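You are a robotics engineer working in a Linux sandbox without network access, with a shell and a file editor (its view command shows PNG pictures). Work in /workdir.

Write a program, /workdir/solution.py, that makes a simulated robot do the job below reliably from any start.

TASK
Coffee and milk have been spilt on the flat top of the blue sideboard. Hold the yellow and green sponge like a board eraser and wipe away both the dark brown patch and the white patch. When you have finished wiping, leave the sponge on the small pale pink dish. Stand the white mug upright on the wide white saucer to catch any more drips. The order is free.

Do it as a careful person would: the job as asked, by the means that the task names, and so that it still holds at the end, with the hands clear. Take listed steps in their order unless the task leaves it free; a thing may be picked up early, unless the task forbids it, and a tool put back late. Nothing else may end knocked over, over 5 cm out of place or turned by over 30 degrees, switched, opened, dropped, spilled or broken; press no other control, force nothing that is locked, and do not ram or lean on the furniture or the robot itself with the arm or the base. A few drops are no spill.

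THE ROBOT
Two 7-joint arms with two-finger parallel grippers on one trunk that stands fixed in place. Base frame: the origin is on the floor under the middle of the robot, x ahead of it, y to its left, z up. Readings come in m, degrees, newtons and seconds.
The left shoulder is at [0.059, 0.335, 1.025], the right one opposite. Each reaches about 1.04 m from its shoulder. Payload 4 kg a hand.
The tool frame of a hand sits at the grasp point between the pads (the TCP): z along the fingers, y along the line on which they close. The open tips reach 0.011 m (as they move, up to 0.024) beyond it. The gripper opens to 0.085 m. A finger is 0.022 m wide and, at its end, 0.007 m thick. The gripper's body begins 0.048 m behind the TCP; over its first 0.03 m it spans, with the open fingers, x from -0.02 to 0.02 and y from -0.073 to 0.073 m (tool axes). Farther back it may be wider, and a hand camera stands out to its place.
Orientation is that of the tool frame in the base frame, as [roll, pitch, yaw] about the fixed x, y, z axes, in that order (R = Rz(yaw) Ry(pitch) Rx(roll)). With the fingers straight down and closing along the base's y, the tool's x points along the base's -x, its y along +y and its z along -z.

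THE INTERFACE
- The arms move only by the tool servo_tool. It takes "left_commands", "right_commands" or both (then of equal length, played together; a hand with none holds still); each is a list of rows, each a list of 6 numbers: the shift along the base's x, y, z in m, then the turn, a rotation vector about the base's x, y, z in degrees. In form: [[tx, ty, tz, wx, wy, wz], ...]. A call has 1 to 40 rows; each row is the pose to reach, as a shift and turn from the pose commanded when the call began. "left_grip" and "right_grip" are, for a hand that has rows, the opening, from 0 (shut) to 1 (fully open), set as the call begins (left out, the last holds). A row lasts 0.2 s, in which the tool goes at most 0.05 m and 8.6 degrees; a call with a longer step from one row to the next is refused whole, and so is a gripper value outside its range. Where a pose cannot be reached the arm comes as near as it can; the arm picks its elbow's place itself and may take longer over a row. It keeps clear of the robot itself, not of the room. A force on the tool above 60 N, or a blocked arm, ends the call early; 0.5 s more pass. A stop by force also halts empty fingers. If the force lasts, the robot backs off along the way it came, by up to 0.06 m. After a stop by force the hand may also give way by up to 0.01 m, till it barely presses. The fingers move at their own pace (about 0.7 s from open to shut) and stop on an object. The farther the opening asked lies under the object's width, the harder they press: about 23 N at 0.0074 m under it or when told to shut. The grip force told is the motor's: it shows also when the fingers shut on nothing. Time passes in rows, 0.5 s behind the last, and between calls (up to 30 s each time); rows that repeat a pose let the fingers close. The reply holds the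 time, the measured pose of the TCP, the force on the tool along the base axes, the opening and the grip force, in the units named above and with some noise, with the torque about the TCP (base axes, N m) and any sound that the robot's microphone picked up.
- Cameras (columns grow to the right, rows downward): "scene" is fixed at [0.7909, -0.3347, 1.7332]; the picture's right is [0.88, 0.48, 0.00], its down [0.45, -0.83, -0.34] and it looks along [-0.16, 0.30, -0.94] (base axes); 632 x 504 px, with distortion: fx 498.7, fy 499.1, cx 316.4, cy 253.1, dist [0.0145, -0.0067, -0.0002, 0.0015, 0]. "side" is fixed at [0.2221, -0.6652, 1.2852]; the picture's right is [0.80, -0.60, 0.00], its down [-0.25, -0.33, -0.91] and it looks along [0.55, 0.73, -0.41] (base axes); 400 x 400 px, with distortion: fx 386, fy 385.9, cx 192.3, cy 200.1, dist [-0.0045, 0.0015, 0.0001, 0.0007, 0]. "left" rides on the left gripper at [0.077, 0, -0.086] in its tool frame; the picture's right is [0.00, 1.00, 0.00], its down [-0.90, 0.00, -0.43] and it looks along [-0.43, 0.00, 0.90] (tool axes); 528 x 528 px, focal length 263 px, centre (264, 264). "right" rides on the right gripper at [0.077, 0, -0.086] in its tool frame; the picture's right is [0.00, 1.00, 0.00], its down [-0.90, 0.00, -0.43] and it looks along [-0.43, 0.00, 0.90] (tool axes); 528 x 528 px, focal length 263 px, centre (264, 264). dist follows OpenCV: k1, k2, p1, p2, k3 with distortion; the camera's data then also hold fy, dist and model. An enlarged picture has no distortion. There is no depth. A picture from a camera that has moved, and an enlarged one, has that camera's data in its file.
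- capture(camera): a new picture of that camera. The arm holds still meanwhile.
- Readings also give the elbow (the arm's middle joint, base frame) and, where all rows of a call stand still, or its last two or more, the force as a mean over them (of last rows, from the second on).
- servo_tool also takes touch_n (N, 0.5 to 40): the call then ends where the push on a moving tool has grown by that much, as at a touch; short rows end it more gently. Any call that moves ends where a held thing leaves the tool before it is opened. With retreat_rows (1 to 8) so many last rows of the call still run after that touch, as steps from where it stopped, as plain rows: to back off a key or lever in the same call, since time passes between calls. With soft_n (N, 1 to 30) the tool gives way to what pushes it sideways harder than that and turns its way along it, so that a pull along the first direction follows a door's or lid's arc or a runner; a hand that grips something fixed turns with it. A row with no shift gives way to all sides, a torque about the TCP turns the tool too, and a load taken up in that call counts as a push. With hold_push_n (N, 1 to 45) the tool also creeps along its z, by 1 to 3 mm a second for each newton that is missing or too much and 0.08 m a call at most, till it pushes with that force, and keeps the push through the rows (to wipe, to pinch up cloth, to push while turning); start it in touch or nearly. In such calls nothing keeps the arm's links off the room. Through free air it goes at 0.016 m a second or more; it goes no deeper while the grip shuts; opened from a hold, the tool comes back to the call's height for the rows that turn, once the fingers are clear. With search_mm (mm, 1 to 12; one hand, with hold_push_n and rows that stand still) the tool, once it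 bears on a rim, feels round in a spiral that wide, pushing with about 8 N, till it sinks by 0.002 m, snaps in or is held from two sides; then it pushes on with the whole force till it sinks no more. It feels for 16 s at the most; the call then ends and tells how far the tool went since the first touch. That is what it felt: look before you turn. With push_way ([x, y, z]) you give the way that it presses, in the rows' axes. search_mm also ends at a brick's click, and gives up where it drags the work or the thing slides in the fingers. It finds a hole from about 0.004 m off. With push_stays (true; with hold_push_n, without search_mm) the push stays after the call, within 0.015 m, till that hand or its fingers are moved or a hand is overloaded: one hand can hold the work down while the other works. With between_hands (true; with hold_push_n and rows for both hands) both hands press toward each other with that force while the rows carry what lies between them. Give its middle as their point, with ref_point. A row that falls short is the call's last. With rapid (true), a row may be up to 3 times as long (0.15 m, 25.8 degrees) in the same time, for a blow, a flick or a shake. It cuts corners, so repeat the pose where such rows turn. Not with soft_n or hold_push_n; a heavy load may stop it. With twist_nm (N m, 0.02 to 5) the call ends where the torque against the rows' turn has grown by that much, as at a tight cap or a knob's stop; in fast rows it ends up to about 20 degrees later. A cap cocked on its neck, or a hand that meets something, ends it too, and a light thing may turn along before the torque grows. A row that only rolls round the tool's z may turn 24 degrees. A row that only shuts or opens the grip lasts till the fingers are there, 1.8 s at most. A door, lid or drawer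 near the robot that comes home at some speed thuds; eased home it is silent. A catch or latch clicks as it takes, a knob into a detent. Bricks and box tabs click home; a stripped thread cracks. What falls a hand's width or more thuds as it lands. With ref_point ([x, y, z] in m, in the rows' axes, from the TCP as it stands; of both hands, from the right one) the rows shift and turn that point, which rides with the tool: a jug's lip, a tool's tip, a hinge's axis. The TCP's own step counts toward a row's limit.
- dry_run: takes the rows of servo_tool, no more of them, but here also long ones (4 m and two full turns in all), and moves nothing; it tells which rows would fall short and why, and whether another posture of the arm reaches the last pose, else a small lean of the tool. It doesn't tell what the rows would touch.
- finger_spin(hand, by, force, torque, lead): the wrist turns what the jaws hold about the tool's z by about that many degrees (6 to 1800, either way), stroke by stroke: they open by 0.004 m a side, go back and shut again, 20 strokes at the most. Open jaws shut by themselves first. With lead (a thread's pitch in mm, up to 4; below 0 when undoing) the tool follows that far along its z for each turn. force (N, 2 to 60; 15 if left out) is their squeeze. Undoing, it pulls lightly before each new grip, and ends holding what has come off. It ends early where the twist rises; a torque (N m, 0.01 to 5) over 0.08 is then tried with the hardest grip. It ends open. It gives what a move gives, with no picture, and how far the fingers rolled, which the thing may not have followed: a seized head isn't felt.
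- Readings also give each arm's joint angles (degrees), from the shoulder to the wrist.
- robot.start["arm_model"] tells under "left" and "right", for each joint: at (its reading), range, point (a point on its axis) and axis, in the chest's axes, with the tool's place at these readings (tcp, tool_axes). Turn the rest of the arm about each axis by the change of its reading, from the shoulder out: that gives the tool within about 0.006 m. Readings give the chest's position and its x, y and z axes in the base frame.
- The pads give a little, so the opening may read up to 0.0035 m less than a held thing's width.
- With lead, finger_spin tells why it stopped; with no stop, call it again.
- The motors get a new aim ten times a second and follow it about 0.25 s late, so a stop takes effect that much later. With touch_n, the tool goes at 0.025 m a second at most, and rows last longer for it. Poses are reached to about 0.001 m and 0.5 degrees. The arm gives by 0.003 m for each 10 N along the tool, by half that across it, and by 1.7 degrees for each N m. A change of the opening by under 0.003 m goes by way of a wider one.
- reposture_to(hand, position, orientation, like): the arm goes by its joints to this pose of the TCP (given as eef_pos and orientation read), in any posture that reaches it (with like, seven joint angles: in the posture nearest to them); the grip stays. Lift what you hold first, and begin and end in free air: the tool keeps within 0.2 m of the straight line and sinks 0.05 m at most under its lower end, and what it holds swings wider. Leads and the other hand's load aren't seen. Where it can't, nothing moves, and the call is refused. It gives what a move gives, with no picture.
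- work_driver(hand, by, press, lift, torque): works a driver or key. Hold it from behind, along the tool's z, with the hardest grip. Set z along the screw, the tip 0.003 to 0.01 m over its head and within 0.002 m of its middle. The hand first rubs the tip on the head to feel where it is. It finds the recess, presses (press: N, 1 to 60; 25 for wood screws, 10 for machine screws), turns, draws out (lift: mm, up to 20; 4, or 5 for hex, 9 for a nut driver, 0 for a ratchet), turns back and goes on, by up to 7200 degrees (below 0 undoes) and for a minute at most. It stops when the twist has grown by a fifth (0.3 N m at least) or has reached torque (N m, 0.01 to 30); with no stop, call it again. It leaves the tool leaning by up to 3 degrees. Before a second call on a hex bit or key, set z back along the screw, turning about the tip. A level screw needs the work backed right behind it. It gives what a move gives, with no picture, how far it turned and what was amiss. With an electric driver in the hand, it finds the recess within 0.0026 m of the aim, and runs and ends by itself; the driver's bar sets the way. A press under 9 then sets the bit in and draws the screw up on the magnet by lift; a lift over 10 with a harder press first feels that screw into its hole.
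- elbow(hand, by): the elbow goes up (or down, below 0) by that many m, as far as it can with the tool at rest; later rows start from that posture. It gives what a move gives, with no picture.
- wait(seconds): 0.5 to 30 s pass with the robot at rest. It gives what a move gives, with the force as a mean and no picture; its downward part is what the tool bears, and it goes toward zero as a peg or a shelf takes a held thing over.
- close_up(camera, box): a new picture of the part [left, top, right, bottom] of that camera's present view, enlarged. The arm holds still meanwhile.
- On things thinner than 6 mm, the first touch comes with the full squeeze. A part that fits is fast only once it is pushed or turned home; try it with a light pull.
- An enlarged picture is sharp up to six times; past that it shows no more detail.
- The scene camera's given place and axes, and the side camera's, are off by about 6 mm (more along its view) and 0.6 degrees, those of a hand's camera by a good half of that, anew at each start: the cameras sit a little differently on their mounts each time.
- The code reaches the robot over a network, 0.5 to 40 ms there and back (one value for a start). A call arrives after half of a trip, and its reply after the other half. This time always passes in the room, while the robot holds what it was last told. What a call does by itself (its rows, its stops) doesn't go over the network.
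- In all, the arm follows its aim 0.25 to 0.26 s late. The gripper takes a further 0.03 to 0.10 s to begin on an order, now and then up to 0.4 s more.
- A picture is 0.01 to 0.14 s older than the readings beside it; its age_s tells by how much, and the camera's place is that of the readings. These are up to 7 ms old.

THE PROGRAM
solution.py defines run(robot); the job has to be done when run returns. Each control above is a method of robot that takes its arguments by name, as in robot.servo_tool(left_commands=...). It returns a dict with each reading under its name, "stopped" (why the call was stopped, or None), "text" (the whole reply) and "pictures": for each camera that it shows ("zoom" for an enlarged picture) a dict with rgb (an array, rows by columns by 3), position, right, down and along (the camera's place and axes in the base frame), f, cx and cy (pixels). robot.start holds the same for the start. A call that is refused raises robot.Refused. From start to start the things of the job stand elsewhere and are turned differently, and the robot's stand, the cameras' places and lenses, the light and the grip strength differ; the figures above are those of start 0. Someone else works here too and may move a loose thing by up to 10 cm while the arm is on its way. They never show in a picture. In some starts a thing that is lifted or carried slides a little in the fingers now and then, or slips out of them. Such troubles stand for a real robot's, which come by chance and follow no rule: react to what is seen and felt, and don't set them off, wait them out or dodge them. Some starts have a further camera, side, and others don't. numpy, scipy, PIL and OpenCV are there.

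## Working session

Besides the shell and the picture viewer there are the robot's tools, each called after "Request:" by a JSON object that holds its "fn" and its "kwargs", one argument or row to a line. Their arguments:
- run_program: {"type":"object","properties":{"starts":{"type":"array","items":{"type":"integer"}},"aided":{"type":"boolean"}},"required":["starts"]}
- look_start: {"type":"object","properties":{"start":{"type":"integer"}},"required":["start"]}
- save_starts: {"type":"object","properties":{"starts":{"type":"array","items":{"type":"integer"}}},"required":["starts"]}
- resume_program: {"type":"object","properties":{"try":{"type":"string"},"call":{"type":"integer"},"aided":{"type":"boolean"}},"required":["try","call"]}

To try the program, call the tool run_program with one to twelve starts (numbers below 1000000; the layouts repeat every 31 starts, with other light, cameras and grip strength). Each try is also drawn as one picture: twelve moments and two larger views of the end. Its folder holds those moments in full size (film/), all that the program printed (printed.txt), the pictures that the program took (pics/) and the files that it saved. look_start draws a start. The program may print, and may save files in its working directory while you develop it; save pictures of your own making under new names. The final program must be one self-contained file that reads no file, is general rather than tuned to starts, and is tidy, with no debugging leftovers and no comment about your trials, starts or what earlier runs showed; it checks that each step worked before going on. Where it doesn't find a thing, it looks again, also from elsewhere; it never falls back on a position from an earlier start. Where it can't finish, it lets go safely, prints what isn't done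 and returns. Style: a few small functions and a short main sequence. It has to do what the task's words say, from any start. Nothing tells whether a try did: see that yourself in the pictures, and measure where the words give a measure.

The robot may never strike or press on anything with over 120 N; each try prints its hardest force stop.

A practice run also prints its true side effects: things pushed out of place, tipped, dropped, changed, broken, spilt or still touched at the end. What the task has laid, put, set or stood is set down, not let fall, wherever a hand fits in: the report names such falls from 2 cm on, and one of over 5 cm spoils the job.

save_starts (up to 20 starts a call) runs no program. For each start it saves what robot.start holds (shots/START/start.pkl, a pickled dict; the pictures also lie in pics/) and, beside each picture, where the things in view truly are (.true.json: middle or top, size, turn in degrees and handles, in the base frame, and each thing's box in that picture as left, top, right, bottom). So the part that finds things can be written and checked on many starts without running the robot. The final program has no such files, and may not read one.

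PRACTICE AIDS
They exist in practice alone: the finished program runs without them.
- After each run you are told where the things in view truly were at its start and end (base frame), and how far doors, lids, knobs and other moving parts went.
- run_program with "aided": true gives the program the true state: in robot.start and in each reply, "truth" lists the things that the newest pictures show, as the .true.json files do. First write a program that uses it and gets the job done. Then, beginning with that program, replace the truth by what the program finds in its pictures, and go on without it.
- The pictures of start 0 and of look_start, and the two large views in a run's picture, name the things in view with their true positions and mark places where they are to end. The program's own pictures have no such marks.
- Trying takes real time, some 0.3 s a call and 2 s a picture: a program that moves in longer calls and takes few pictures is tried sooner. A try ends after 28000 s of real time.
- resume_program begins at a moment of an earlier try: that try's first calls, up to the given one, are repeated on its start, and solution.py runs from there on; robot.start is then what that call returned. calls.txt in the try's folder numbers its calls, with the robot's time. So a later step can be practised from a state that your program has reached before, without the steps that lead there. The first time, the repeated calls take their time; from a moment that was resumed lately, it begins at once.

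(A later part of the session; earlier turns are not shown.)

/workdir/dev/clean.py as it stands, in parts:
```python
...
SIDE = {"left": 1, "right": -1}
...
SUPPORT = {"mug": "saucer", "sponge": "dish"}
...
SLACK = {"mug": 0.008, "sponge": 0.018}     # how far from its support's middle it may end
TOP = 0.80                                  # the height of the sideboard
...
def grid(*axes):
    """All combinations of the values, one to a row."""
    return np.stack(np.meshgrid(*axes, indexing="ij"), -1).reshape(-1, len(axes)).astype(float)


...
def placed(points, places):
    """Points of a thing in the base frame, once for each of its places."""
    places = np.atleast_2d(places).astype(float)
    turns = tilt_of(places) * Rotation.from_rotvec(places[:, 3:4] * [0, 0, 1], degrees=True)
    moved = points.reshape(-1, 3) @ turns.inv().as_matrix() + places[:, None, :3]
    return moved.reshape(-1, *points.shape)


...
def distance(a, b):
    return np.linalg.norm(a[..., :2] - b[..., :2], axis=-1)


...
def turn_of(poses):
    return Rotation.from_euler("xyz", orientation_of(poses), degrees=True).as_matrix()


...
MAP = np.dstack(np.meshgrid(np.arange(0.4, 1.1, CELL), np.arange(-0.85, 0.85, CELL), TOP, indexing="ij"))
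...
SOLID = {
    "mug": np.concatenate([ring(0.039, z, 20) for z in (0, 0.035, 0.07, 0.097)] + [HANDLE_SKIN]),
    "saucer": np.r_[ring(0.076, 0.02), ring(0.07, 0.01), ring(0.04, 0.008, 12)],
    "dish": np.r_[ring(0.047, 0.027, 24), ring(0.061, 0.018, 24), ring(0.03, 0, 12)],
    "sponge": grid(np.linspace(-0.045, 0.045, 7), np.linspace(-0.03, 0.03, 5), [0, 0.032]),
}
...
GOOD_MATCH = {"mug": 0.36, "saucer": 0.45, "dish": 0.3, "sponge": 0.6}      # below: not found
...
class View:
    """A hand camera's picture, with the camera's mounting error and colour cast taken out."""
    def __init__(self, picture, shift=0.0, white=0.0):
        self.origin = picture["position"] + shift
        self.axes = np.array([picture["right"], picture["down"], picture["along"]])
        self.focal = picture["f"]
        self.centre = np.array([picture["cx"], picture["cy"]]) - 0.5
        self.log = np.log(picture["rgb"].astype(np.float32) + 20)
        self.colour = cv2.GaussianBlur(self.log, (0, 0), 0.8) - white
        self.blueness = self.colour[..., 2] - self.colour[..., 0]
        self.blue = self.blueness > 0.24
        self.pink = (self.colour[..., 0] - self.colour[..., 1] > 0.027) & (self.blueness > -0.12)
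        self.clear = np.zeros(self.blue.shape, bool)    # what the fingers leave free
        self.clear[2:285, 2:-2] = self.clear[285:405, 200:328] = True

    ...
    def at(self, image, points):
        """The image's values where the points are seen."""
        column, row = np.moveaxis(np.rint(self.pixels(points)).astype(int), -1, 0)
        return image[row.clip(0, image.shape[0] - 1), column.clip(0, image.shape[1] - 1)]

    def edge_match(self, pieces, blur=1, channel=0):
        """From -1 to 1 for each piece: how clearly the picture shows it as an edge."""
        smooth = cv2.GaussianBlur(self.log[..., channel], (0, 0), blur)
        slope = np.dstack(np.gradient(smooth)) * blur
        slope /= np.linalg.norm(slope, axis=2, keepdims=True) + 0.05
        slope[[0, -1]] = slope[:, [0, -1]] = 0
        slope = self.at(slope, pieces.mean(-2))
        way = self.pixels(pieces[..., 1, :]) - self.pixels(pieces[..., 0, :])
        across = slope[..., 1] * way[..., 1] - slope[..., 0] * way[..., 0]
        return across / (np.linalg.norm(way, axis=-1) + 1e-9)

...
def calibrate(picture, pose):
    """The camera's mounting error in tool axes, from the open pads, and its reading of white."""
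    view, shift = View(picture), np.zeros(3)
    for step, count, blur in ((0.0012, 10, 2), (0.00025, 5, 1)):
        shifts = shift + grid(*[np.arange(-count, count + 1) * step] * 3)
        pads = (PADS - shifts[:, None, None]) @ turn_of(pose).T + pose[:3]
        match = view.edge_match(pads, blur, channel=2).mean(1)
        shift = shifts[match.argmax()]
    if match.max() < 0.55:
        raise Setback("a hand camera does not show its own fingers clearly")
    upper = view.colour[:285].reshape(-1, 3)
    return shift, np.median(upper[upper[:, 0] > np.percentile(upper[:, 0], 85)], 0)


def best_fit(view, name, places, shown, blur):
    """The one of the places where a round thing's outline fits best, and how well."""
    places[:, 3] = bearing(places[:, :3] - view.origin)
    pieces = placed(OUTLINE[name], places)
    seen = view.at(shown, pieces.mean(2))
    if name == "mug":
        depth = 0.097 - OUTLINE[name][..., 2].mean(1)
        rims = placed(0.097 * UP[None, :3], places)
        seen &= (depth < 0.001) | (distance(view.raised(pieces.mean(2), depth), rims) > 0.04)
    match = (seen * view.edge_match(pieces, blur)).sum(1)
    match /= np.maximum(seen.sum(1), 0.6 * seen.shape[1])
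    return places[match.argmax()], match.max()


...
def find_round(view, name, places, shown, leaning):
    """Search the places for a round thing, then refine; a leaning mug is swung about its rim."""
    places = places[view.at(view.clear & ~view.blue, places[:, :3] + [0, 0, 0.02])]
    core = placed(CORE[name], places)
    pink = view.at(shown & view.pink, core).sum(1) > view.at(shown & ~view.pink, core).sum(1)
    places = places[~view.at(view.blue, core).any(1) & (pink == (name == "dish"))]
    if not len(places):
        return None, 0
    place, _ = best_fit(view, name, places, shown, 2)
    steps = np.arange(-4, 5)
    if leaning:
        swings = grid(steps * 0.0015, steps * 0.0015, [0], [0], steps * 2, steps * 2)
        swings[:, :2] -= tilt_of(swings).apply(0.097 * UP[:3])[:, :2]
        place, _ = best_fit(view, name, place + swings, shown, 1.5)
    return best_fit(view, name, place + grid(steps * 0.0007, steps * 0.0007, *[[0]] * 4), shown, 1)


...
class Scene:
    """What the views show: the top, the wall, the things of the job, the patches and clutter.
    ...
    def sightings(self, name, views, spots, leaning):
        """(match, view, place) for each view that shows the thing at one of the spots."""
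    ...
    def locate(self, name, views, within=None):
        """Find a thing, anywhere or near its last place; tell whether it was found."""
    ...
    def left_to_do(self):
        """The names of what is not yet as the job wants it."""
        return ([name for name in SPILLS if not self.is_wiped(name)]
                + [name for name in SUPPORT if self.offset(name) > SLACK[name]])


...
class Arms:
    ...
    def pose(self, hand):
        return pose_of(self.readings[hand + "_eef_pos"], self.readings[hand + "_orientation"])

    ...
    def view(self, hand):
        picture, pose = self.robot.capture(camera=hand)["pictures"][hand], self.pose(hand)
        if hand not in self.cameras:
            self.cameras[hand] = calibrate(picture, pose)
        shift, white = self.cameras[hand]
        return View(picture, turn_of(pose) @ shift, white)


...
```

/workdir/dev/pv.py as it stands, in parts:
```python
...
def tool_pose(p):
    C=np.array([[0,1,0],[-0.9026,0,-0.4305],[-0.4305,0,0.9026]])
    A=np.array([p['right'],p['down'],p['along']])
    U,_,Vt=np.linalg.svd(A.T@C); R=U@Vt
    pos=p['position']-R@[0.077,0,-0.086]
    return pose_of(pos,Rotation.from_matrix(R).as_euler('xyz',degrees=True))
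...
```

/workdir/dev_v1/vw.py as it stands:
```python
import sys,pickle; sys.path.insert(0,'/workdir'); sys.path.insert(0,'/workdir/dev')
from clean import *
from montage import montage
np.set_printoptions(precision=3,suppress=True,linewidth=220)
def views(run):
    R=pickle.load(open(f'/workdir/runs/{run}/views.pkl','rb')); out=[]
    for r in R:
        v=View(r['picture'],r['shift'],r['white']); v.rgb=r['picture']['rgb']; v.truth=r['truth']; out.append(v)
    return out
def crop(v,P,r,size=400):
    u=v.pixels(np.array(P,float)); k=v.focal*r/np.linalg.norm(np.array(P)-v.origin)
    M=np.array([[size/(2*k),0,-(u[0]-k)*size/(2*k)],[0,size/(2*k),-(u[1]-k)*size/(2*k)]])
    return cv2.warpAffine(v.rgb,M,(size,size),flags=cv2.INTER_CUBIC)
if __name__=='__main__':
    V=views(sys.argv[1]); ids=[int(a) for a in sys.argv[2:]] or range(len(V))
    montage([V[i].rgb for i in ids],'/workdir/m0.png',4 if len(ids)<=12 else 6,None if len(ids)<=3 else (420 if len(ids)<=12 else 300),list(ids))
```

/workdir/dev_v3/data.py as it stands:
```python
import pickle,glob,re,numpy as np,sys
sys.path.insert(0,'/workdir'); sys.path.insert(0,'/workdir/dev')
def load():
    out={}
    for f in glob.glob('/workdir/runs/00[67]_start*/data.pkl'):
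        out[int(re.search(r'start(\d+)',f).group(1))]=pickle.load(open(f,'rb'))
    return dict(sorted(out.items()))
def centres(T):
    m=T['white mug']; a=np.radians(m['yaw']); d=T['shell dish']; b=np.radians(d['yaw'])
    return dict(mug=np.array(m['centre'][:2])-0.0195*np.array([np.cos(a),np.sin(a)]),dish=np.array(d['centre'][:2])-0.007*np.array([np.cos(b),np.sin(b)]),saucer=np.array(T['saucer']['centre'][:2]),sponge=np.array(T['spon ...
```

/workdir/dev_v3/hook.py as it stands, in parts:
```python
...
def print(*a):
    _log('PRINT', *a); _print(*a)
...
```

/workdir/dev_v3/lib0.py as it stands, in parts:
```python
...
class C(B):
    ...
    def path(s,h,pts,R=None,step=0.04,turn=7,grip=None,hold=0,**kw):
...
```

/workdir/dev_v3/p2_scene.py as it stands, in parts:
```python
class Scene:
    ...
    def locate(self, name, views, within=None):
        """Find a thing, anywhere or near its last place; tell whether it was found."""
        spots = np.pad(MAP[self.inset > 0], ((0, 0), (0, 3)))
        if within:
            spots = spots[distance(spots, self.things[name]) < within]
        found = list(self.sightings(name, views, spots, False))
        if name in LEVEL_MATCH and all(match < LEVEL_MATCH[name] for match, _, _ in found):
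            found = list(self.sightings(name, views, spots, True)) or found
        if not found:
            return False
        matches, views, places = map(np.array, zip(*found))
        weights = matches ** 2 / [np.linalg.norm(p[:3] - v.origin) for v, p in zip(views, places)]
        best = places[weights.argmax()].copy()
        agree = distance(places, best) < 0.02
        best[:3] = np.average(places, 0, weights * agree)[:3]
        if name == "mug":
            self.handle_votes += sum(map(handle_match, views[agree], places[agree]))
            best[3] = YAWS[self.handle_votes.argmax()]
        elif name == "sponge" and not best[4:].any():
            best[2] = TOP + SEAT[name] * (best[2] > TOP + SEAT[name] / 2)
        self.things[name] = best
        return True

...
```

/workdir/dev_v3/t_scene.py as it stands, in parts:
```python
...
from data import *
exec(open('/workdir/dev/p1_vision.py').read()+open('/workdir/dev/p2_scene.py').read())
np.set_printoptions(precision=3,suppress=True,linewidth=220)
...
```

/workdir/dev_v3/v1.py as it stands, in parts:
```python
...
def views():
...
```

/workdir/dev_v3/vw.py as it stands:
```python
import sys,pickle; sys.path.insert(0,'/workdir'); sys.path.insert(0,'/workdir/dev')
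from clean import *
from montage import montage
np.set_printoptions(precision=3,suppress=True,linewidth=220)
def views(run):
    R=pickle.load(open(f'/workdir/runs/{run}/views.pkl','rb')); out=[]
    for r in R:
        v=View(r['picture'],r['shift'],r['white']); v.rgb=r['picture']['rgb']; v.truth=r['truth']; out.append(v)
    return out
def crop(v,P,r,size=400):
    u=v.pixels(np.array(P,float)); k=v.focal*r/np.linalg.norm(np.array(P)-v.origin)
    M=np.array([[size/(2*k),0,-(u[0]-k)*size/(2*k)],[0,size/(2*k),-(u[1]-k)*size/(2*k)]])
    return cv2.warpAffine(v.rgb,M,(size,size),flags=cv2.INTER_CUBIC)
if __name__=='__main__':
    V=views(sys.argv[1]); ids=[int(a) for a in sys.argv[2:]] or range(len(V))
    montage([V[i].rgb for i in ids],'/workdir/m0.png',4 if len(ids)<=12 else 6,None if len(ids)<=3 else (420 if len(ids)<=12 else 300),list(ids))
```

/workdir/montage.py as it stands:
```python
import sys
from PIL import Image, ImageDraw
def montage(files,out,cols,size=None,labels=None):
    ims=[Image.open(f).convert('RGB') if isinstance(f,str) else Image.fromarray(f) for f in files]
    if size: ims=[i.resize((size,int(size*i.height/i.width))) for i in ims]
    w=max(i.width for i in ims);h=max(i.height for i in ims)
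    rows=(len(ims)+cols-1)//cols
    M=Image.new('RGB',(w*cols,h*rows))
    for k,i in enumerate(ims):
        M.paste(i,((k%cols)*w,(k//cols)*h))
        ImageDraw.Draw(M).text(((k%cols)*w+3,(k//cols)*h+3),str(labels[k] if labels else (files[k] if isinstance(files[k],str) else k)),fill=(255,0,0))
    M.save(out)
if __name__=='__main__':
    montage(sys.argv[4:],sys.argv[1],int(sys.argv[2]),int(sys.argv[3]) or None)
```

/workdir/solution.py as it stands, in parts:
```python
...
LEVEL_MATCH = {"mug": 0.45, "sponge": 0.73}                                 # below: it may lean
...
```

```bash
cd /workdir && cat > dev/t_shots.py <<'EOF'
import sys; sys.path.insert(0,'/workdir/dev')
from pv import *
R=[]
for d in glob.glob('shots/*')+['runs/027_start25','runs/017_start170','runs/020_start172']:
    for hand in SIDE:
        f=f'{d}/pics/000_{hand}.png'; rgb=np.array(Image.open(f).convert('RGB')).astype(float)
        up=rgb[:285].reshape(-1,3); blue=up[up[:,2]>up[:,0]*1.15]
        if len(blue)<2000: continue
        g=rgb[..., 1]; hp=g-cv2.GaussianBlur(g,(0,0),1.2); noise=1.48*np.median(abs(hp[:285].reshape(-1)[up[:,2]>up[:,0]*1.15]))
        edge=np.hypot(*np.gradient(np.log(g+20)))[290:440]
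        R.append((np.median(blue,0),noise,np.percentile(edge,99.5),f))
R.sort(key=lambda r:r[0][1]); print(len(R))
for r in R[:8]+R[-12:]: print(r[0],'%.2f %.2f'%r[1:3],r[3])
print('noise'); 
for r in sorted(R,key=lambda r:-r[1]/(r[0][1]+20))[:5]: print(r[0],'%.2f %.2f'%r[1:3],r[3])
print('blur')
for r in sorted(R,key=lambda r:r[2])[:5]: print(r[0],'%.2f %.2f'%r[1:3],r[3])
EOF
python3 dev/t_shots.py
```

```text
326
[32. 39. 47.] 0.78 0.39 runs/017_start170/pics/000_right.png
[45. 52. 62.] 0.93 0.48 shots/5004/pics/000_right.png
[48. 53. 61.] 0.83 0.52 shots/5058/pics/000_right.png
[47. 54. 64.] 0.89 0.58 shots/5030/pics/000_right.png
[43. 55. 69.] 0.87 0.37 shots/327/pics/000_right.png
[46. 56. 67.] 0.86 0.45 shots/5091/pics/000_right.png
[46. 56. 72.] 0.90 0.48 shots/349/pics/000_right.png
[52. 59. 68.] 0.82 0.34 runs/027_start25/pics/000_right.png
[ 83.  94. 109.] 1.03 0.49 shots/326/pics/000_left.png
[ 79.  94. 109.] 0.81 0.46 shots/5061/pics/000_left.png
[ 82.  94. 110.] 0.97 0.52 shots/15/pics/000_left.png
[ 83.  95. 112.] 1.01 0.62 shots/346/pics/000_left.png
[ 82.  96. 117.] 0.94 0.65 shots/5054/pics/000_left.png
[ 85.  97. 116.] 1.15 0.76 shots/5028/pics/000_left.png
[ 85.  98. 118.] 1.06 0.59 shots/358/pics/000_left.png
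[ 84.  98. 115.] 1.00 0.52 shots/5053/pics/000_left.png
[ 85.  99. 123.] 0.99 0.52 shots/5087/pics/000_left.png
[ 90.  99. 115.] 1.08 0.80 runs/027_start25/pics/000_left.png
[ 93. 105. 121.] 1.42 0.74 runs/020_start172/pics/000_left.png
[100. 115. 140.] 1.14 0.51 shots/5043/pics/000_left.png
noise
[32. 39. 47.] 0.78 0.39 runs/017_start170/pics/000_right.png
[45. 52. 62.] 0.93 0.48 shots/5004/pics/000_right.png
[58. 67. 83.] 1.05 0.80 shots/5078/pics/000_left.png
[47. 54. 64.] 0.89 0.58 shots/5030/pics/000_right.png
[62. 69. 83.] 1.05 0.72 shots/5097/pics/000_right.png
blur
[52. 59. 68.] 0.82 0.34 runs/027_start25/pics/000_right.png
[61. 69. 85.] 0.89 0.34 shots/342/pics/000_right.png
[72. 82. 99.] 0.88 0.35 shots/5083/pics/000_right.png
[65. 75. 86.] 0.86 0.36 shots/5065/pics/000_right.png
[64. 74. 87.] 0.87 0.36 shots/10/pics/000_right.png
```

```bash
cd /workdir && cat > dev/t_replay.py <<'EOF'
"""replay stored views of hooked aided runs at other exposures: python3 t_replay.py MODULE TARGETS [NRUNS]"""
import os; os.environ['OMP_NUM_THREADS']=os.environ['OPENBLAS_NUM_THREADS']='1'
import sys,pickle,importlib,glob; sys.path.insert(0,'/workdir/dev')
import numpy as np, cv2; cv2.setNumThreads(1)
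from pv import tool_pose
from data import centres
M=importlib.import_module(sys.argv[1])
def expose(rgb,gain,seed=0):
    x=rgb*gain
    if gain<1: x=x+np.random.default_rng(seed).normal(0,1.2*np.sqrt(1-gain**2),rgb.shape)
    return np.rint(x).clip(0,255).astype(np.uint8)
def load(f,target):
    R=pickle.load(open(f,'rb')); cams={}; V=[]
    for i,r in enumerate(R):
        key=tuple(r['white']); p=dict(r['picture']); pose=tool_pose(p)
        if target: p['rgb']=expose(p['rgb'],target/(np.exp(r['white'][0])-20),i)
        if key not in cams: cams[key]=M.calibrate(p,pose)
        v=M.View(p,M.turn_of(pose)@cams[key][0],cams[key][1]); v.pose=pose; v.truth=r['truth']; v.rgb=p['rgb']; v.cal=np.linalg.norm(M.turn_of(pose)@cams[key][0]-r['shift']); V.append(v)
    return V
def is_survey(v): return abs(v.pose[0]-0.59)<0.006 and abs(abs(v.pose[1])-0.22)<0.006 and abs(v.pose[5])<2 and v.pose[2]>1.16
LIM=dict(mug=7,saucer=7,dish=9,sponge=8)
def one(job):
    f,target=job; notes=[]; err={}
    try: V=load(f,target)
    except M.Setback as e: return f,[str(e)],err
    if max(v.cal for v in V)>0.0015: notes.append('cal %.4f'%max(v.cal for v in V))
    i=0; scene=None
    while i<len(V):
        v=V[i]
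        if is_survey(v) and i+1<len(V) and is_survey(V[i+1]):
            T=V[i+1].truth; c=centres(T)
            try: scene=M.Scene(V[i:i+2],scene)
            except M.Setback as e: notes.append(f'{i} {e}'); break
            for n in c:
                if n not in scene.things: notes.append(f'{i} no {n}'); continue
                e=M.distance(scene.things[n],c[n])*1000; err.setdefault(n,[]).append(e)
                if e>LIM[n] or scene.things[n][4:].any(): notes.append(f'{i} {n} {e:.0f}{" tilt"*int(scene.things[n][4:].any())}')
            if 'mug' in scene.things:
                e=abs((scene.things['mug'][3]-T['white mug']['yaw']+180)%360-180); err.setdefault('yaw',[]).append(e)
                if e>20 and i==0: notes.append(f'{i} yaw {e:.0f}')
            if i==0 and (len(scene.patches)!=2 or len(scene.left_to_do())!=4): notes.append(f'0 patches {list(scene.patches)} {scene.left_to_do()}')
            if i==0 and not len(scene.clutter): notes.append('0 no clutter')
            if i==len(V)-2 and scene.left_to_do(): notes.append(f'end {scene.left_to_do()}')
            i+=2; continue
        if v.pose[2]<1.03 and scene:
            c=centres(v.truth); n=min(('mug','sponge'),key=lambda n:M.distance(v.pose,c[n]))
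            if n in scene.things and M.distance(scene.things[n],c[n])<0.015:
                if not scene.locate(n,[v],0.025): notes.append(f'{i} close no {n}')
                else:
                    e=M.distance(scene.things[n],c[n])*1000; err.setdefault('c'+n,[]).append(e)
                    if e>4 or scene.things[n][4:].any(): notes.append(f'{i} close {n} {e:.0f}{" tilt"*int(scene.things[n][4:].any())}')
                    if n=='mug':
                        e=abs((scene.things['mug'][3]-v.truth['white mug']['yaw']+180)%360-180); err.setdefault('cyaw',[]).append(e)
                        if e>20: notes.append(f'{i} close yaw {e:.0f}')
        elif scene and abs(v.pose[0]-0.57)<0.006:
            c=centres(v.truth); n='mug' if v.truth['white mug']['centre'][2]>0.865 else 'sponge'; s=M.SUPPORT[n]
            if s in scene.things and M.distance(c[n],c[s])<0.02:
                keep=scene.things[s].copy(); t=v.truth['white mug' if n=='mug' else n]
                scene.things[n]=np.r_[c[n],t['centre'][2]-(0.049 if n=='mug' else 0.016),t.get('yaw',0),0,0]
                ok=scene.locate(s,[v],0.13); e=M.distance(scene.things[s],c[s])*1000; scene.things[s]=keep
                if ok: err.setdefault('h'+s,[]).append(e)
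                if ok and e>M.SLACK[n]*1000+2: notes.append(f'{i} hover {s} {e:.0f}')
        i+=1
    return f,notes,err
if __name__=='__main__':
    from multiprocessing import Pool
    runs=[f for f in sorted(glob.glob('/workdir/runs/*/views.pkl')) if f.split('/')[-2][:3] in os.environ.get('B','017 021 026').split()]
    runs=runs[:int(sys.argv[3])] if len(sys.argv)>3 else runs
    with Pool(2) as P:
        for target in map(int,sys.argv[2].split(',')):
            res=P.map(one,[(f,target) for f in runs],1); E={}
            print('== target',target,'clean',sum(not n for _,n,_ in res),'of',len(res))
            for f,n,e in res:
                if n: print('  ',f.split('/')[-2],'; '.join(n))
                for k,x in e.items(): E.setdefault(k,[]).extend(x)
            print('   ',' '.join(f'{k} {np.median(x):.1f}/{np.percentile(x,95):.1f}({len(x)})' for k,x in E.items()),flush=True)
EOF
cp dev/clean.py dev/old.py
python3 - <<'EOF'
import re
p='/workdir/dev/p1_vision.py'; s=open(p).read()
old='''        self.pink = (self.colour[..., 0] - self.colour[..., 1] > 0.027) & (self.blueness > -0.12)
'''
new='''        self.burnt = ndimage.maximum_filter(picture["rgb"].max(2), 3) > 252     # these have lost their hue
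        pink = (self.colour[..., 0] - self.colour[..., 1] > 0.027) & (self.blueness > -0.12)
        self.pinkness = np.where(pink, 1, -1) * ~self.burnt
'''
assert old in s; s=s.replace(old,new)
old='''    upper = view.colour[:285].reshape(-1, 3)
    return shift, np.median(upper[upper[:, 0] > np.percentile(upper[:, 0], 85)], 0)
'''
new='''    top = np.median(view.colour[140:260, :, 0])
    pale = view.colour[:285][((view.colour[..., 0] > top + 0.5) & ~view.burnt)[:285]]
    return shift, np.median(pale - pale[:, :1], 0) + top + 0.96
'''
assert old in s; s=s.replace(old,new)
old='''    pink = view.at(shown & view.pink, core).sum(1) > view.at(shown & ~view.pink, core).sum(1)
    places = places[~view.at(view.blue, core).any(1) & (pink == (name == "dish"))]
'''
new='''    hue_fits = view.at(shown * view.pinkness, core).sum(1) * (1 if name == "dish" else -1) >= 0
    places = places[hue_fits & ~view.at(view.blue, core).any(1)]
'''
assert old in s; s=s.replace(old,new)
open(p,'w').write(s)
EOF
./build.sh; cp dev/old.py solution.py; time python3 dev/t_replay.py clean 0,270,310 
```

```text
809 dev/clean.py
== target 0 clean 26 of 36
   017_start155 14 dish 11
   017_start160 10 dish 9
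   017_start163 0 mug 8
   021_start218 10 dish 11
   021_start220 43 dish 9; end ['coffee', 'milk']
   021_start221 0 sponge 11 tilt; 4 sponge 11 tilt; 9 no sponge; 18 dish 10
   021_start233 10 dish 16
   021_start248 10 dish 10
   026_start220 17 dish 9; 20 close mug 6 tilt
   026_start310 10 dish 12
    mug 2.7/5.2(126) dish 2.7/9.2(126) saucer 2.0/3.8(126) sponge 1.9/4.7(125) yaw 1.0/152.0(126) cmug 1.2/2.9(86) cyaw 1.0/2.0(86) hsaucer 2.6/6.3(37) csponge 1.1/2.6(84) hdish 4.6/12.4(36)
== target 270 clean 12 of 36
   017_start155 14 mug 4 tilt; 14 dish 11
   017_start157 5 mug 5 tilt; 10 mug 4 tilt; end ['mug']
   017_start160 10 dish 14
   017_start161 9 mug 5 tilt
   017_start163 0 mug 8; 5 mug 10 tilt
   017_start164 8 mug 6 tilt
   017_start166 5 mug 6 tilt; 10 mug 3 tilt
   017_start167 5 mug 4 tilt; 10 mug 4 tilt; end ['mug']
   017_start172 4 mug 6 tilt; 9 mug 5 tilt
   021_start218 10 dish 11
   021_start220 43 dish 9; end ['coffee', 'milk']
   021_start221 0 sponge 9 tilt; 4 sponge 10 tilt; 9 no sponge; 18 dish 13
   021_start230 9 mug 6 tilt; 14 mug 7 tilt; end ['mug']
   021_start231 5 mug 8 tilt; 10 mug 8 tilt; end ['mug']
   021_start248 10 mug 6 tilt; 10 dish 10
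   021_start256 5 mug 7 tilt
   021_start257 10 mug 7 tilt; end ['mug']
   026_start310 10 dish 12
   026_start316 5 mug 5 tilt; 10 mug 1 tilt
   026_start319 10 mug 4 tilt; end ['mug']
   026_start322 5 mug 7 tilt; 10 mug 6 tilt; end ['mug']
   026_start329 10 mug 1 tilt
   026_start355 5 mug 2 tilt; 10 mug 3 tilt
   026_start358 13 no mug; end ['mug']
    mug 3.2/7.0(125) dish 2.8/9.3(126) saucer 2.1/3.8(126) sponge 2.1/5.0(125) yaw 1.0/154.4(125) cmug 1.3/2.9(86) cyaw 1.0/2.0(86) hsaucer 2.6/6.3(37) csponge 1.2/2.7(84) hdish 4.5/12.4(36)
Still running in the background as job /tmp/bash_jobs.1000/2ab6c938f3bb (pid 8390).
```

```bash
cd /workdir && kill -- -$(cat /tmp/bash_jobs.1000/2ab6c938f3bb/pid); cat > dev/t_chan.py <<'EOF'
import sys; sys.argv=[sys.argv[0],'clean']+sys.argv[1:]
sys.path.insert(0,'/workdir/dev')
from t_replay import *
from clean import *
def job(a):
    f,target=a; out={}
    R=pickle.load(open(f,'rb'))
    for i in (0,1,-2,-1):
        r=R[i]; p=dict(r['picture']); T=R[1 if i>=0 else -1]['truth']; c=centres(T)
        if target: p['rgb']=expose(p['rgb'],target/(np.exp(r['white'][0])-20))
        v=View(p,r['shift']); L=v.log.copy()
        for ch,img in (('r',L[...,0]),('g',L[...,1]),('b',L[...,2]),('mean',L.mean(2)),('rb',(L[...,0]+L[...,2])/2)):
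            v.log=img[...,None]
            for n in (('mug','saucer','dish') if i>=0 else ('mug',)):
                pl=np.r_[c[n],TOP+(0.006 if i<0 else 0),0,0,0]
                if not v.at(v.clear,placed(SOLID[n],pl)[0]).all(): continue
                st=np.arange(-4,5)*0.001
                q,m=best_fit(v,n,pl+grid(st,st,*[[0]]*4),v.clear,1)
                out.setdefault((n+('@s' if i<0 else ''),ch),[]).append(m)
    return out
if __name__=='__main__':
    from multiprocessing import Pool
    runs=[f for f in sorted(glob.glob('/workdir/runs/*/views.pkl')) if f.split('/')[-2][:3] in ('017','021','026') and '021_start220' not in f]
    with Pool(2) as P:
        for target in (90,0,270,300,340):
            E={}
            for o in P.map(job,[(f,target) for f in runs]):
                for k,x in o.items(): E.setdefault(k,[]).extend(x)
            print('target',target)
            for n in ('mug','mug@s','saucer','dish'): print('  %-7s'%n,*['%s %.2f/%.2f/%.2f '%(ch,*np.percentile(E[n,ch],[0,10,50])) for ch in ('r','g','b','mean','rb')])
EOF
time python3 dev/t_chan.py
```

```text
target 90
  mug     r 0.36/0.54/0.64  g 0.34/0.53/0.63  b 0.32/0.51/0.61  mean 0.34/0.53/0.63  rb 0.34/0.53/0.63 
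  mug@s   r 0.38/0.46/0.50  g 0.38/0.46/0.50  b 0.39/0.47/0.51  mean 0.38/0.46/0.51  rb 0.38/0.46/0.51 
  saucer  r 0.72/0.76/0.84  g 0.71/0.76/0.82  b 0.67/0.73/0.80  mean 0.71/0.76/0.82  rb 0.71/0.76/0.82 
  dish    r 0.66/0.72/0.75  g 0.63/0.69/0.73  b 0.59/0.66/0.70  mean 0.63/0.69/0.73  rb 0.63/0.69/0.73 
target 0
  mug     r 0.37/0.56/0.67  g 0.36/0.55/0.66  b 0.34/0.54/0.64  mean 0.36/0.56/0.66  rb 0.36/0.56/0.65 
  mug@s   r 0.39/0.48/0.52  g 0.39/0.48/0.53  b 0.40/0.49/0.54  mean 0.40/0.48/0.53  rb 0.40/0.48/0.53 
  saucer  r 0.75/0.79/0.86  g 0.74/0.78/0.85  b 0.70/0.76/0.82  mean 0.73/0.78/0.84  rb 0.73/0.78/0.84 
  dish    r 0.68/0.74/0.78  g 0.65/0.72/0.76  b 0.61/0.69/0.73  mean 0.65/0.71/0.76  rb 0.65/0.72/0.76 
target 270
  mug     r 0.38/0.48/0.57  g 0.37/0.50/0.58  b 0.34/0.50/0.58  mean 0.37/0.50/0.59  rb 0.36/0.50/0.58 
  mug@s   r 0.29/0.35/0.43  g 0.32/0.39/0.46  b 0.35/0.41/0.50  mean 0.32/0.39/0.47  rb 0.33/0.39/0.47 
  saucer  r 0.74/0.78/0.86  g 0.73/0.78/0.84  b 0.72/0.76/0.82  mean 0.73/0.77/0.84  rb 0.73/0.77/0.84 
  dish    r 0.71/0.74/0.78  g 0.68/0.73/0.76  b 0.64/0.70/0.73  mean 0.68/0.73/0.76  rb 0.68/0.73/0.76 
target 300
  mug     r 0.37/0.43/0.51  g 0.37/0.45/0.53  b 0.35/0.45/0.53  mean 0.37/0.45/0.53  rb 0.37/0.45/0.53 
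  mug@s   r 0.22/0.28/0.36  g 0.24/0.32/0.39  b 0.28/0.35/0.44  mean 0.25/0.33/0.40  rb 0.26/0.33/0.41 
  saucer  r 0.68/0.76/0.84  g 0.71/0.76/0.83  b 0.70/0.76/0.82  mean 0.71/0.76/0.83  rb 0.71/0.76/0.83 
  dish    r 0.71/0.72/0.76  g 0.69/0.73/0.75  b 0.64/0.70/0.72  mean 0.69/0.72/0.75  rb 0.69/0.72/0.75 
target 340
  mug     r 0.29/0.37/0.45  g 0.30/0.39/0.47  b 0.34/0.39/0.47  mean 0.32/0.39/0.47  rb 0.32/0.39/0.48 
  mug@s   r 0.16/0.20/0.27  g 0.18/0.24/0.31  b 0.21/0.28/0.37  mean 0.19/0.26/0.33  rb 0.19/0.26/0.33 
  saucer  r 0.62/0.71/0.82  g 0.66/0.72/0.81  b 0.63/0.73/0.79  mean 0.66/0.72/0.80  rb 0.67/0.72/0.80 
  dish    r 0.64/0.67/0.74  g 0.68/0.70/0.74  b 0.65/0.68/0.71  mean 0.68/0.70/0.73  rb 0.68/0.70/0.73 
real	1m30.412s
user	2m29.528s
sys	0m4.634s
```

```bash
cd /workdir && python3 - <<'EOF'
p='/workdir/dev/p1_vision.py'; s=open(p).read()
def rep(old,new):
    global s
    assert old in s, old
    s=s.replace(old,new)
rep('''    def edge_match(self, pieces, blur=1, channel=0):
        """From -1 to 1 for each piece: how clearly the picture shows it as an edge."""
        smooth = cv2.GaussianBlur(self.log[..., channel], (0, 0), blur)
''','''    def edge_match(self, pieces, blur=1):
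        """From -1 to 1 for each piece: how clearly the picture shows it as an edge."""
        smooth = cv2.GaussianBlur(self.log[..., 2], (0, 0), blur)
''')
rep("view.edge_match(pads, blur, channel=2)","view.edge_match(pads, blur)")
rep('''        self.burnt = ndimage.maximum_filter(picture["rgb"].max(2), 3) > 252     # these have lost their hue
''','''        self.burnt = ndimage.maximum_filter(picture["rgb"].max(2), 3) > 252     # too bright to show hue
        self.blank = ndimage.minimum_filter(picture["rgb"][..., 2], 3) > 245    # too bright to show edges
''')
rep("    seen = view.at(shown, pieces.mean(2))\n","    seen = view.at(shown & ~view.blank, pieces.mean(2))\n")
open(p,'w').write(s)
EOF
./build.sh; cp dev/old.py solution.py
cat > dev/t_lean.py <<'EOF'
import sys; sys.argv=[sys.argv[0],'clean']+sys.argv[1:]
sys.path.insert(0,'/workdir/dev')
from t_replay import *
from clean import *
def job(a):
    f,target=a; out=[]
    try: V=load(f,target)
    except Setback as e: return [('cal',f,0,0,0,0,0)]
    for i,v in enumerate(V):
        T=v.truth
        if not all(k in T for k in ('white mug','saucer','sponge','shell dish')): continue
        c=centres(T); m=T['white mug']
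        pair=is_survey(v) and i+1<len(V) and is_survey(V[i+1]); close=v.pose[2]<1.03 and distance(v.pose,c['mug'])<0.13
        if not(pair or close) or m.get('tilt',0)>50 or distance(c['mug'],c['saucer'])>0.115: continue
        S=Scene.__new__(Scene); S.things={'saucer':np.r_[c['saucer'],TOP,0,0,0]}
        spots=np.pad(MAP[distance(MAP,c['mug'])<0.04],((0,0),(0,3)))
        vs=V[i:i+2] if pair else [v]
        GOOD_MATCH['mug']=0.1
        a=max([x[0] for x in S.sightings('mug',vs,spots,False)],default=0); b=max(S.sightings('mug',vs,spots,True),key=lambda x:x[0],default=(0,0,np.zeros(6)))
        out.append(('pair' if pair else 'close',f.split('/')[-2]+':%d'%i,m.get('tilt',0),a,b[0],np.hypot(*b[2][4:])))
    return out
if __name__=='__main__':
    from multiprocessing import Pool
    runs=[f for f in sorted(glob.glob('/workdir/runs/*/views.pkl')) if f.split('/')[-2][:3] in ('016','020','021','026')]
    with Pool(2) as P:
        for target in map(int,sys.argv[2].split(',')):
            E=sum(P.map(job,[(f,target) for f in runs],1),[])
            print('target',target)
            L=np.array([e[2:] for e in E if e[2]<3 and e[0]!='cal'],float)
            print('  level',len(L),'match',np.percentile(L[:,1],[0,5,50]),'gain',np.percentile(L[:,2]-L[:,1],[50,95,100]),'tilt found',np.percentile(L[:,3],[50,95,100]))
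            for e in E:
                if e[2]>=3 or e[0]=='cal' or e[3]<0.4: print('   ',e[0],e[1],'true %.0f level %.2f lean %.2f tilt %.0f'%e[2:6])
EOF
time python3 dev/t_lean.py 0,300
```

```text
810 dev/clean.py
target 0
  level 98 match [0.408 0.479 0.573] gain [0.02  0.046 0.058] tilt found [ 2.     4.472 20.511]
    pair 016_start125:4 true 4 level 0.55 lean 0.63 tilt 3
    close 016_start125:6 true 4 level 0.46 lean 0.48 tilt 5
    close 016_start125:7 true 4 level 0.48 lean 0.51 tilt 2
    pair 016_start127:8 true 9 level 0.44 lean 0.63 tilt 7
    close 016_start127:10 true 9 level 0.27 lean 0.52 tilt 7
    close 016_start127:11 true 9 level 0.25 lean 0.40 tilt 7
    pair 016_start131:4 true 3 level 0.54 lean 0.63 tilt 3
    close 016_start131:6 true 3 level 0.54 lean 0.63 tilt 8
    close 016_start131:7 true 3 level 0.49 lean 0.51 tilt 11
    pair 016_start93:4 true 23 level 0.19 lean 0.61 tilt 24
    close 016_start93:6 true 23 level 0.20 lean 0.54 tilt 24
    close 016_start93:7 true 23 level 0.21 lean 0.46 tilt 26
    pair 026_start220:22 true 3 level 0.56 lean 0.60 tilt 2
target 300
  level 98 match [0.342 0.468 0.559] gain [0.015 0.038 0.047] tilt found [2.156 4.685 8.246]
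    pair 016_start125:4 true 4 level 0.54 lean 0.62 tilt 3
    close 016_start125:6 true 4 level 0.47 lean 0.56 tilt 10
    close 016_start125:7 true 4 level 0.49 lean 0.51 tilt 2
    pair 016_start127:8 true 9 level 0.49 lean 0.59 tilt 6
    close 016_start127:10 true 9 level 0.27 lean 0.53 tilt 8
    close 016_start127:11 true 9 level 0.25 lean 0.45 tilt 7
    pair 016_start131:4 true 3 level 0.55 lean 0.58 tilt 6
    close 016_start131:6 true 3 level 0.55 lean 0.61 tilt 8
    close 016_start131:7 true 3 level 0.50 lean 0.52 tilt 11
    pair 016_start93:4 true 23 level 0.19 lean 0.58 tilt 24
    close 016_start93:6 true 23 level 0.23 lean 0.56 tilt 24
    close 016_start93:7 true 23 level 0.20 lean 0.44 tilt 26
    close 016_start93:15 true 0 level 0.34 lean 0.29 tilt 2
    pair 026_start220:22 true 3 level 0.56 lean 0.59 tilt 3
real	3m33.949s
user	6m22.711s
sys	0m29.197s
```

```bash
cd /workdir && python3 - <<'EOF'
p='/workdir/dev/p2_scene.py'; s=open(p).read()
old='''        if name in LEVEL_MATCH and all(match < LEVEL_MATCH[name] for match, _, _ in found):
            found = list(self.sightings(name, views, spots, True)) or found
'''
new='''        level = max((match for match, _, _ in found), default=0)
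        if level < LEVEL_MATCH.get(name, 0):
            leaning = self.sightings(name, views, spots, True)
            found = [sighting for sighting in leaning if sighting[0] > level + 0.08] or found
'''
assert old in s; open(p,'w').write(s.replace(old,new))
EOF
./build.sh; cp dev/old.py solution.py; cat runs/021_start221/printed.txt; grep -n -E "sponge |< survey" runs/021_start221/log.txt | cut -c1-200 | head -30; python3 dev/vw.py 021_start221 1 5 10
```

```text
812 dev/clean.py
Setback: the mug does not hang free in the fingers
Done.
12:       sponge [ 0.568 -0.05   0.789 93.934 -0.    -0.   ] 0.66
13:       sponge [ 0.568 -0.036  0.775 86.234 -0.    -0.   ] 0.00
14:       sponge [  0.568  -0.056   0.782 -84.668  -8.089  -3.375] 0.74
15:       sponge [  0.581  -0.042   0.803 -94.571   9.173 -52.92 ] 0.36
16:    locate sponge True [  0.568  -0.056   0.782 -84.668  -8.089  -3.375]
26:< survey 2.8s ({'sponge': array([  0.568,  -0.056,   0.782, -84.668,  -8.089,  -3.375]), 'saucer': array([ 0.846, -0.058,  0.8  , 36.139,  0.   ,  0.   ]), 'mug': array([  0.903,   0.138,   0.8  , 
73:       sponge [  0.567  -0.049   0.79  -85.812  -0.     -0.   ] 0.69
74:       sponge [ 0.568 -0.037  0.776 86.861 -0.    -0.   ] 0.36
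75:       sponge [  0.569  -0.056   0.783  96.409 -11.987  -6.293] 0.81
76:       sponge [  0.581  -0.042   0.801 -93.716   9.516 -51.37 ] 0.42
77:    locate sponge True [  0.569  -0.056   0.783  96.409 -11.987  -6.293]
87:< survey 1.7s ({'saucer': array([ 0.846, -0.058,  0.8  , 35.873,  0.   ,  0.   ]), 'dish': array([  0.781,  -0.274,   0.8  , -16.118,   0.   ,   0.   ]), 'sponge': array([  0.569,  -0.056,   0.783,
139:       sponge [ 0.568 -0.053  0.785 93.335 -0.    -0.   ] 0.43
140:       sponge [ 0.569 -0.035  0.772 85.892 -0.    -0.   ] 0.00
141:       sponge [  0.568  -0.06    0.777 -84.421 -12.725  -5.096] 0.51
142:       sponge [  0.581  -0.042   0.797 -97.079   4.225 -49.849] 0.34
143:    locate sponge False None
159:       sponge [ 0.556 -0.095  0.726 94.508 -0.    -0.   ] -0.00
160:       sponge [  0.565  -0.032   0.786 -84.276  -0.     -0.   ] 0.32
161:       sponge [ 0.573 -0.012  0.817 88.712 23.865 -1.554] 0.26
162:       sponge [   0.571   -0.014    0.777 -101.116   37.316  -33.559] 0.48
163:    locate sponge False None
180:       sponge [ 0.498 -0.129  0.44  10.071 -0.    -0.   ] -0.00
181:       sponge [ 0.567 -0.044  0.803 93.818 -0.    -0.   ] 0.89
182:    locate sponge True [ 0.567 -0.044  0.8   93.818 -0.    -0.   ]
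192:< survey 5.4s ({'saucer': array([ 0.846, -0.058,  0.8  , 19.371,  0.   ,  0.   ]), 'dish': array([  0.779,  -0.272,   0.8  , -43.105,   0.   ,   0.   ]), 'sponge': array([ 0.567, -0.044,  0.8  , 9
201:       sponge [ 0.567 -0.046  0.805 93.787 -0.    -0.   ] 0.89
202:    locate sponge True [ 0.567 -0.046  0.8   93.787 -0.    -0.   ]
209:       sponge [ 0.568 -0.045  0.804 93.829 -0.    -0.   ] 0.92
210:    locate sponge True [ 0.568 -0.045  0.8   93.829 -0.    -0.   ]
```

View /workdir/m0.png

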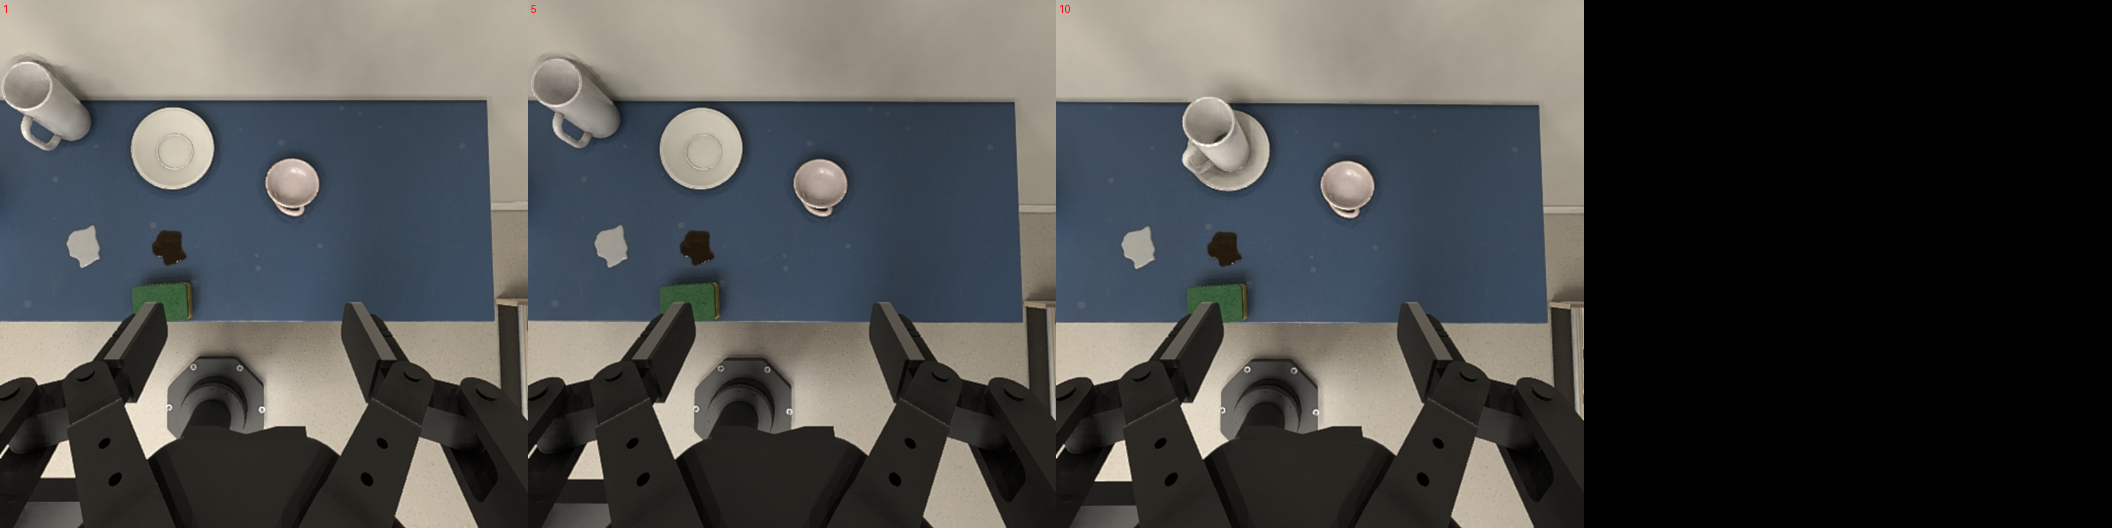

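```bash
cd /workdir && python3 dev/t_replay.py clean 0,270,310,90 > replay1.txt 2>&1; cat replay1.txt
```

```text
== target 0 clean 33 of 36
   017_start163 0 mug 8
   021_start220 end ['coffee', 'milk']
   021_start221 0 sponge 11 tilt; 4 sponge 11 tilt; 9 no sponge
    mug 2.8/5.1(126) dish 2.2/4.4(126) saucer 2.0/3.8(126) sponge 1.9/4.7(125) yaw 1.0/152.0(126) cmug 1.2/2.9(86) cyaw 1.0/2.0(86) hsaucer 2.9/6.3(37) csponge 1.1/2.6(84) hdish 3.4/12.2(36)
== target 270 clean 27 of 36
   017_start157 10 dish 449; end ['sponge']
   017_start163 0 mug 8
   021_start220 end ['coffee', 'milk']
   021_start221 0 sponge 9 tilt; 4 sponge 10 tilt; 9 no sponge
   021_start233 10 dish 748; end ['sponge']
   026_start220 17 dish 204; end ['mug']
   026_start317 10 dish 713; end ['sponge']
   026_start354 10 dish 243; end ['sponge']
   026_start358 13 dish 622; end ['sponge']
    mug 2.6/5.1(126) dish 2.3/7.4(126) saucer 2.0/3.8(126) sponge 2.1/5.0(125) yaw 1.0/152.0(126) cmug 1.2/2.9(86) cyaw 1.0/2.0(86) hsaucer 2.7/6.3(37) csponge 1.2/2.7(84) hdish 3.4/12.2(36)
== target 310 clean 12 of 36
   017_start155 14 dish 182; end ['sponge']
   017_start157 10 dish 403; end ['sponge']
   017_start161 14 dish 309; end ['sponge']
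   017_start163 0 mug 7; 5 mug 7; 5 no dish
   017_start164 13 dish 515; end ['sponge']
   017_start170 10 dish 801; end ['sponge']
   021_start218 10 dish 752; end ['sponge']
   021_start220 43 dish 148; end ['coffee', 'milk', 'sponge']
   021_start221 0 sponge 9 tilt; 4 sponge 9 tilt; 9 no sponge
   021_start227 10 dish 264; end ['sponge']
   021_start230 14 dish 242; end ['sponge']
   021_start231 10 dish 279; end ['sponge']
   021_start233 10 dish 673; end ['sponge']
   021_start248 10 dish 171; end ['sponge']
   021_start256 10 dish 255; end ['sponge']
   021_start257 10 dish 813; end ['sponge']
   026_start220 17 dish 201; 22 dish 204; end ['sponge']
   026_start310 10 dish 678; end ['sponge']
   026_start316 10 dish 309; end ['sponge']
   026_start325 10 dish 360; end ['sponge']
   026_start328 10 dish 192; end ['sponge']
   026_start354 10 dish 242; end ['sponge']
   026_start355 10 dish 666; end ['sponge']
   026_start358 13 dish 575; end ['sponge']
    mug 2.4/5.0(126) dish 2.6/563.3(125) saucer 1.9/4.3(126) sponge 2.0/5.0(125) yaw 2.0/14.0(126) cmug 1.2/2.5(86) cyaw 1.0/3.0(86) hsaucer 2.9/6.3(37) csponge 1.2/2.6(84) hdish 3.4/12.2(35)
== target 90 clean 24 of 36
   017_start163 0 mug 8; 10 sponge 9; end ['sponge']
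   017_start164 end ['sponge']
   017_start172 0 sponge 13; 4 sponge 16; 9 sponge 9; end ['sponge']
   017_start173 5 sponge 7 tilt; 10 no dish; 10 no sponge; end ['sponge']
   021_start220 end ['coffee', 'milk']
   021_start221 0 sponge 12; 4 sponge 13; 9 sponge 27 tilt; end ['sponge']
   021_start231 0 sponge 8
   021_start233 end ['sponge']
   021_start267 end ['sponge']
   026_start316 10 sponge 3 tilt
   026_start355 end ['sponge']
   026_start358 0 sponge 9; 3 sponge 9; 8 sponge 9; end ['sponge']
    mug 2.8/5.1(126) dish 2.0/5.0(125) saucer 2.0/4.0(126) sponge 2.8/9.0(125) yaw 1.0/154.2(126) cmug 1.2/2.9(86) cyaw 1.0/2.0(86) hsaucer 2.9/6.3(37) csponge 1.1/2.1(82) hdish 3.5/12.2(36)
```

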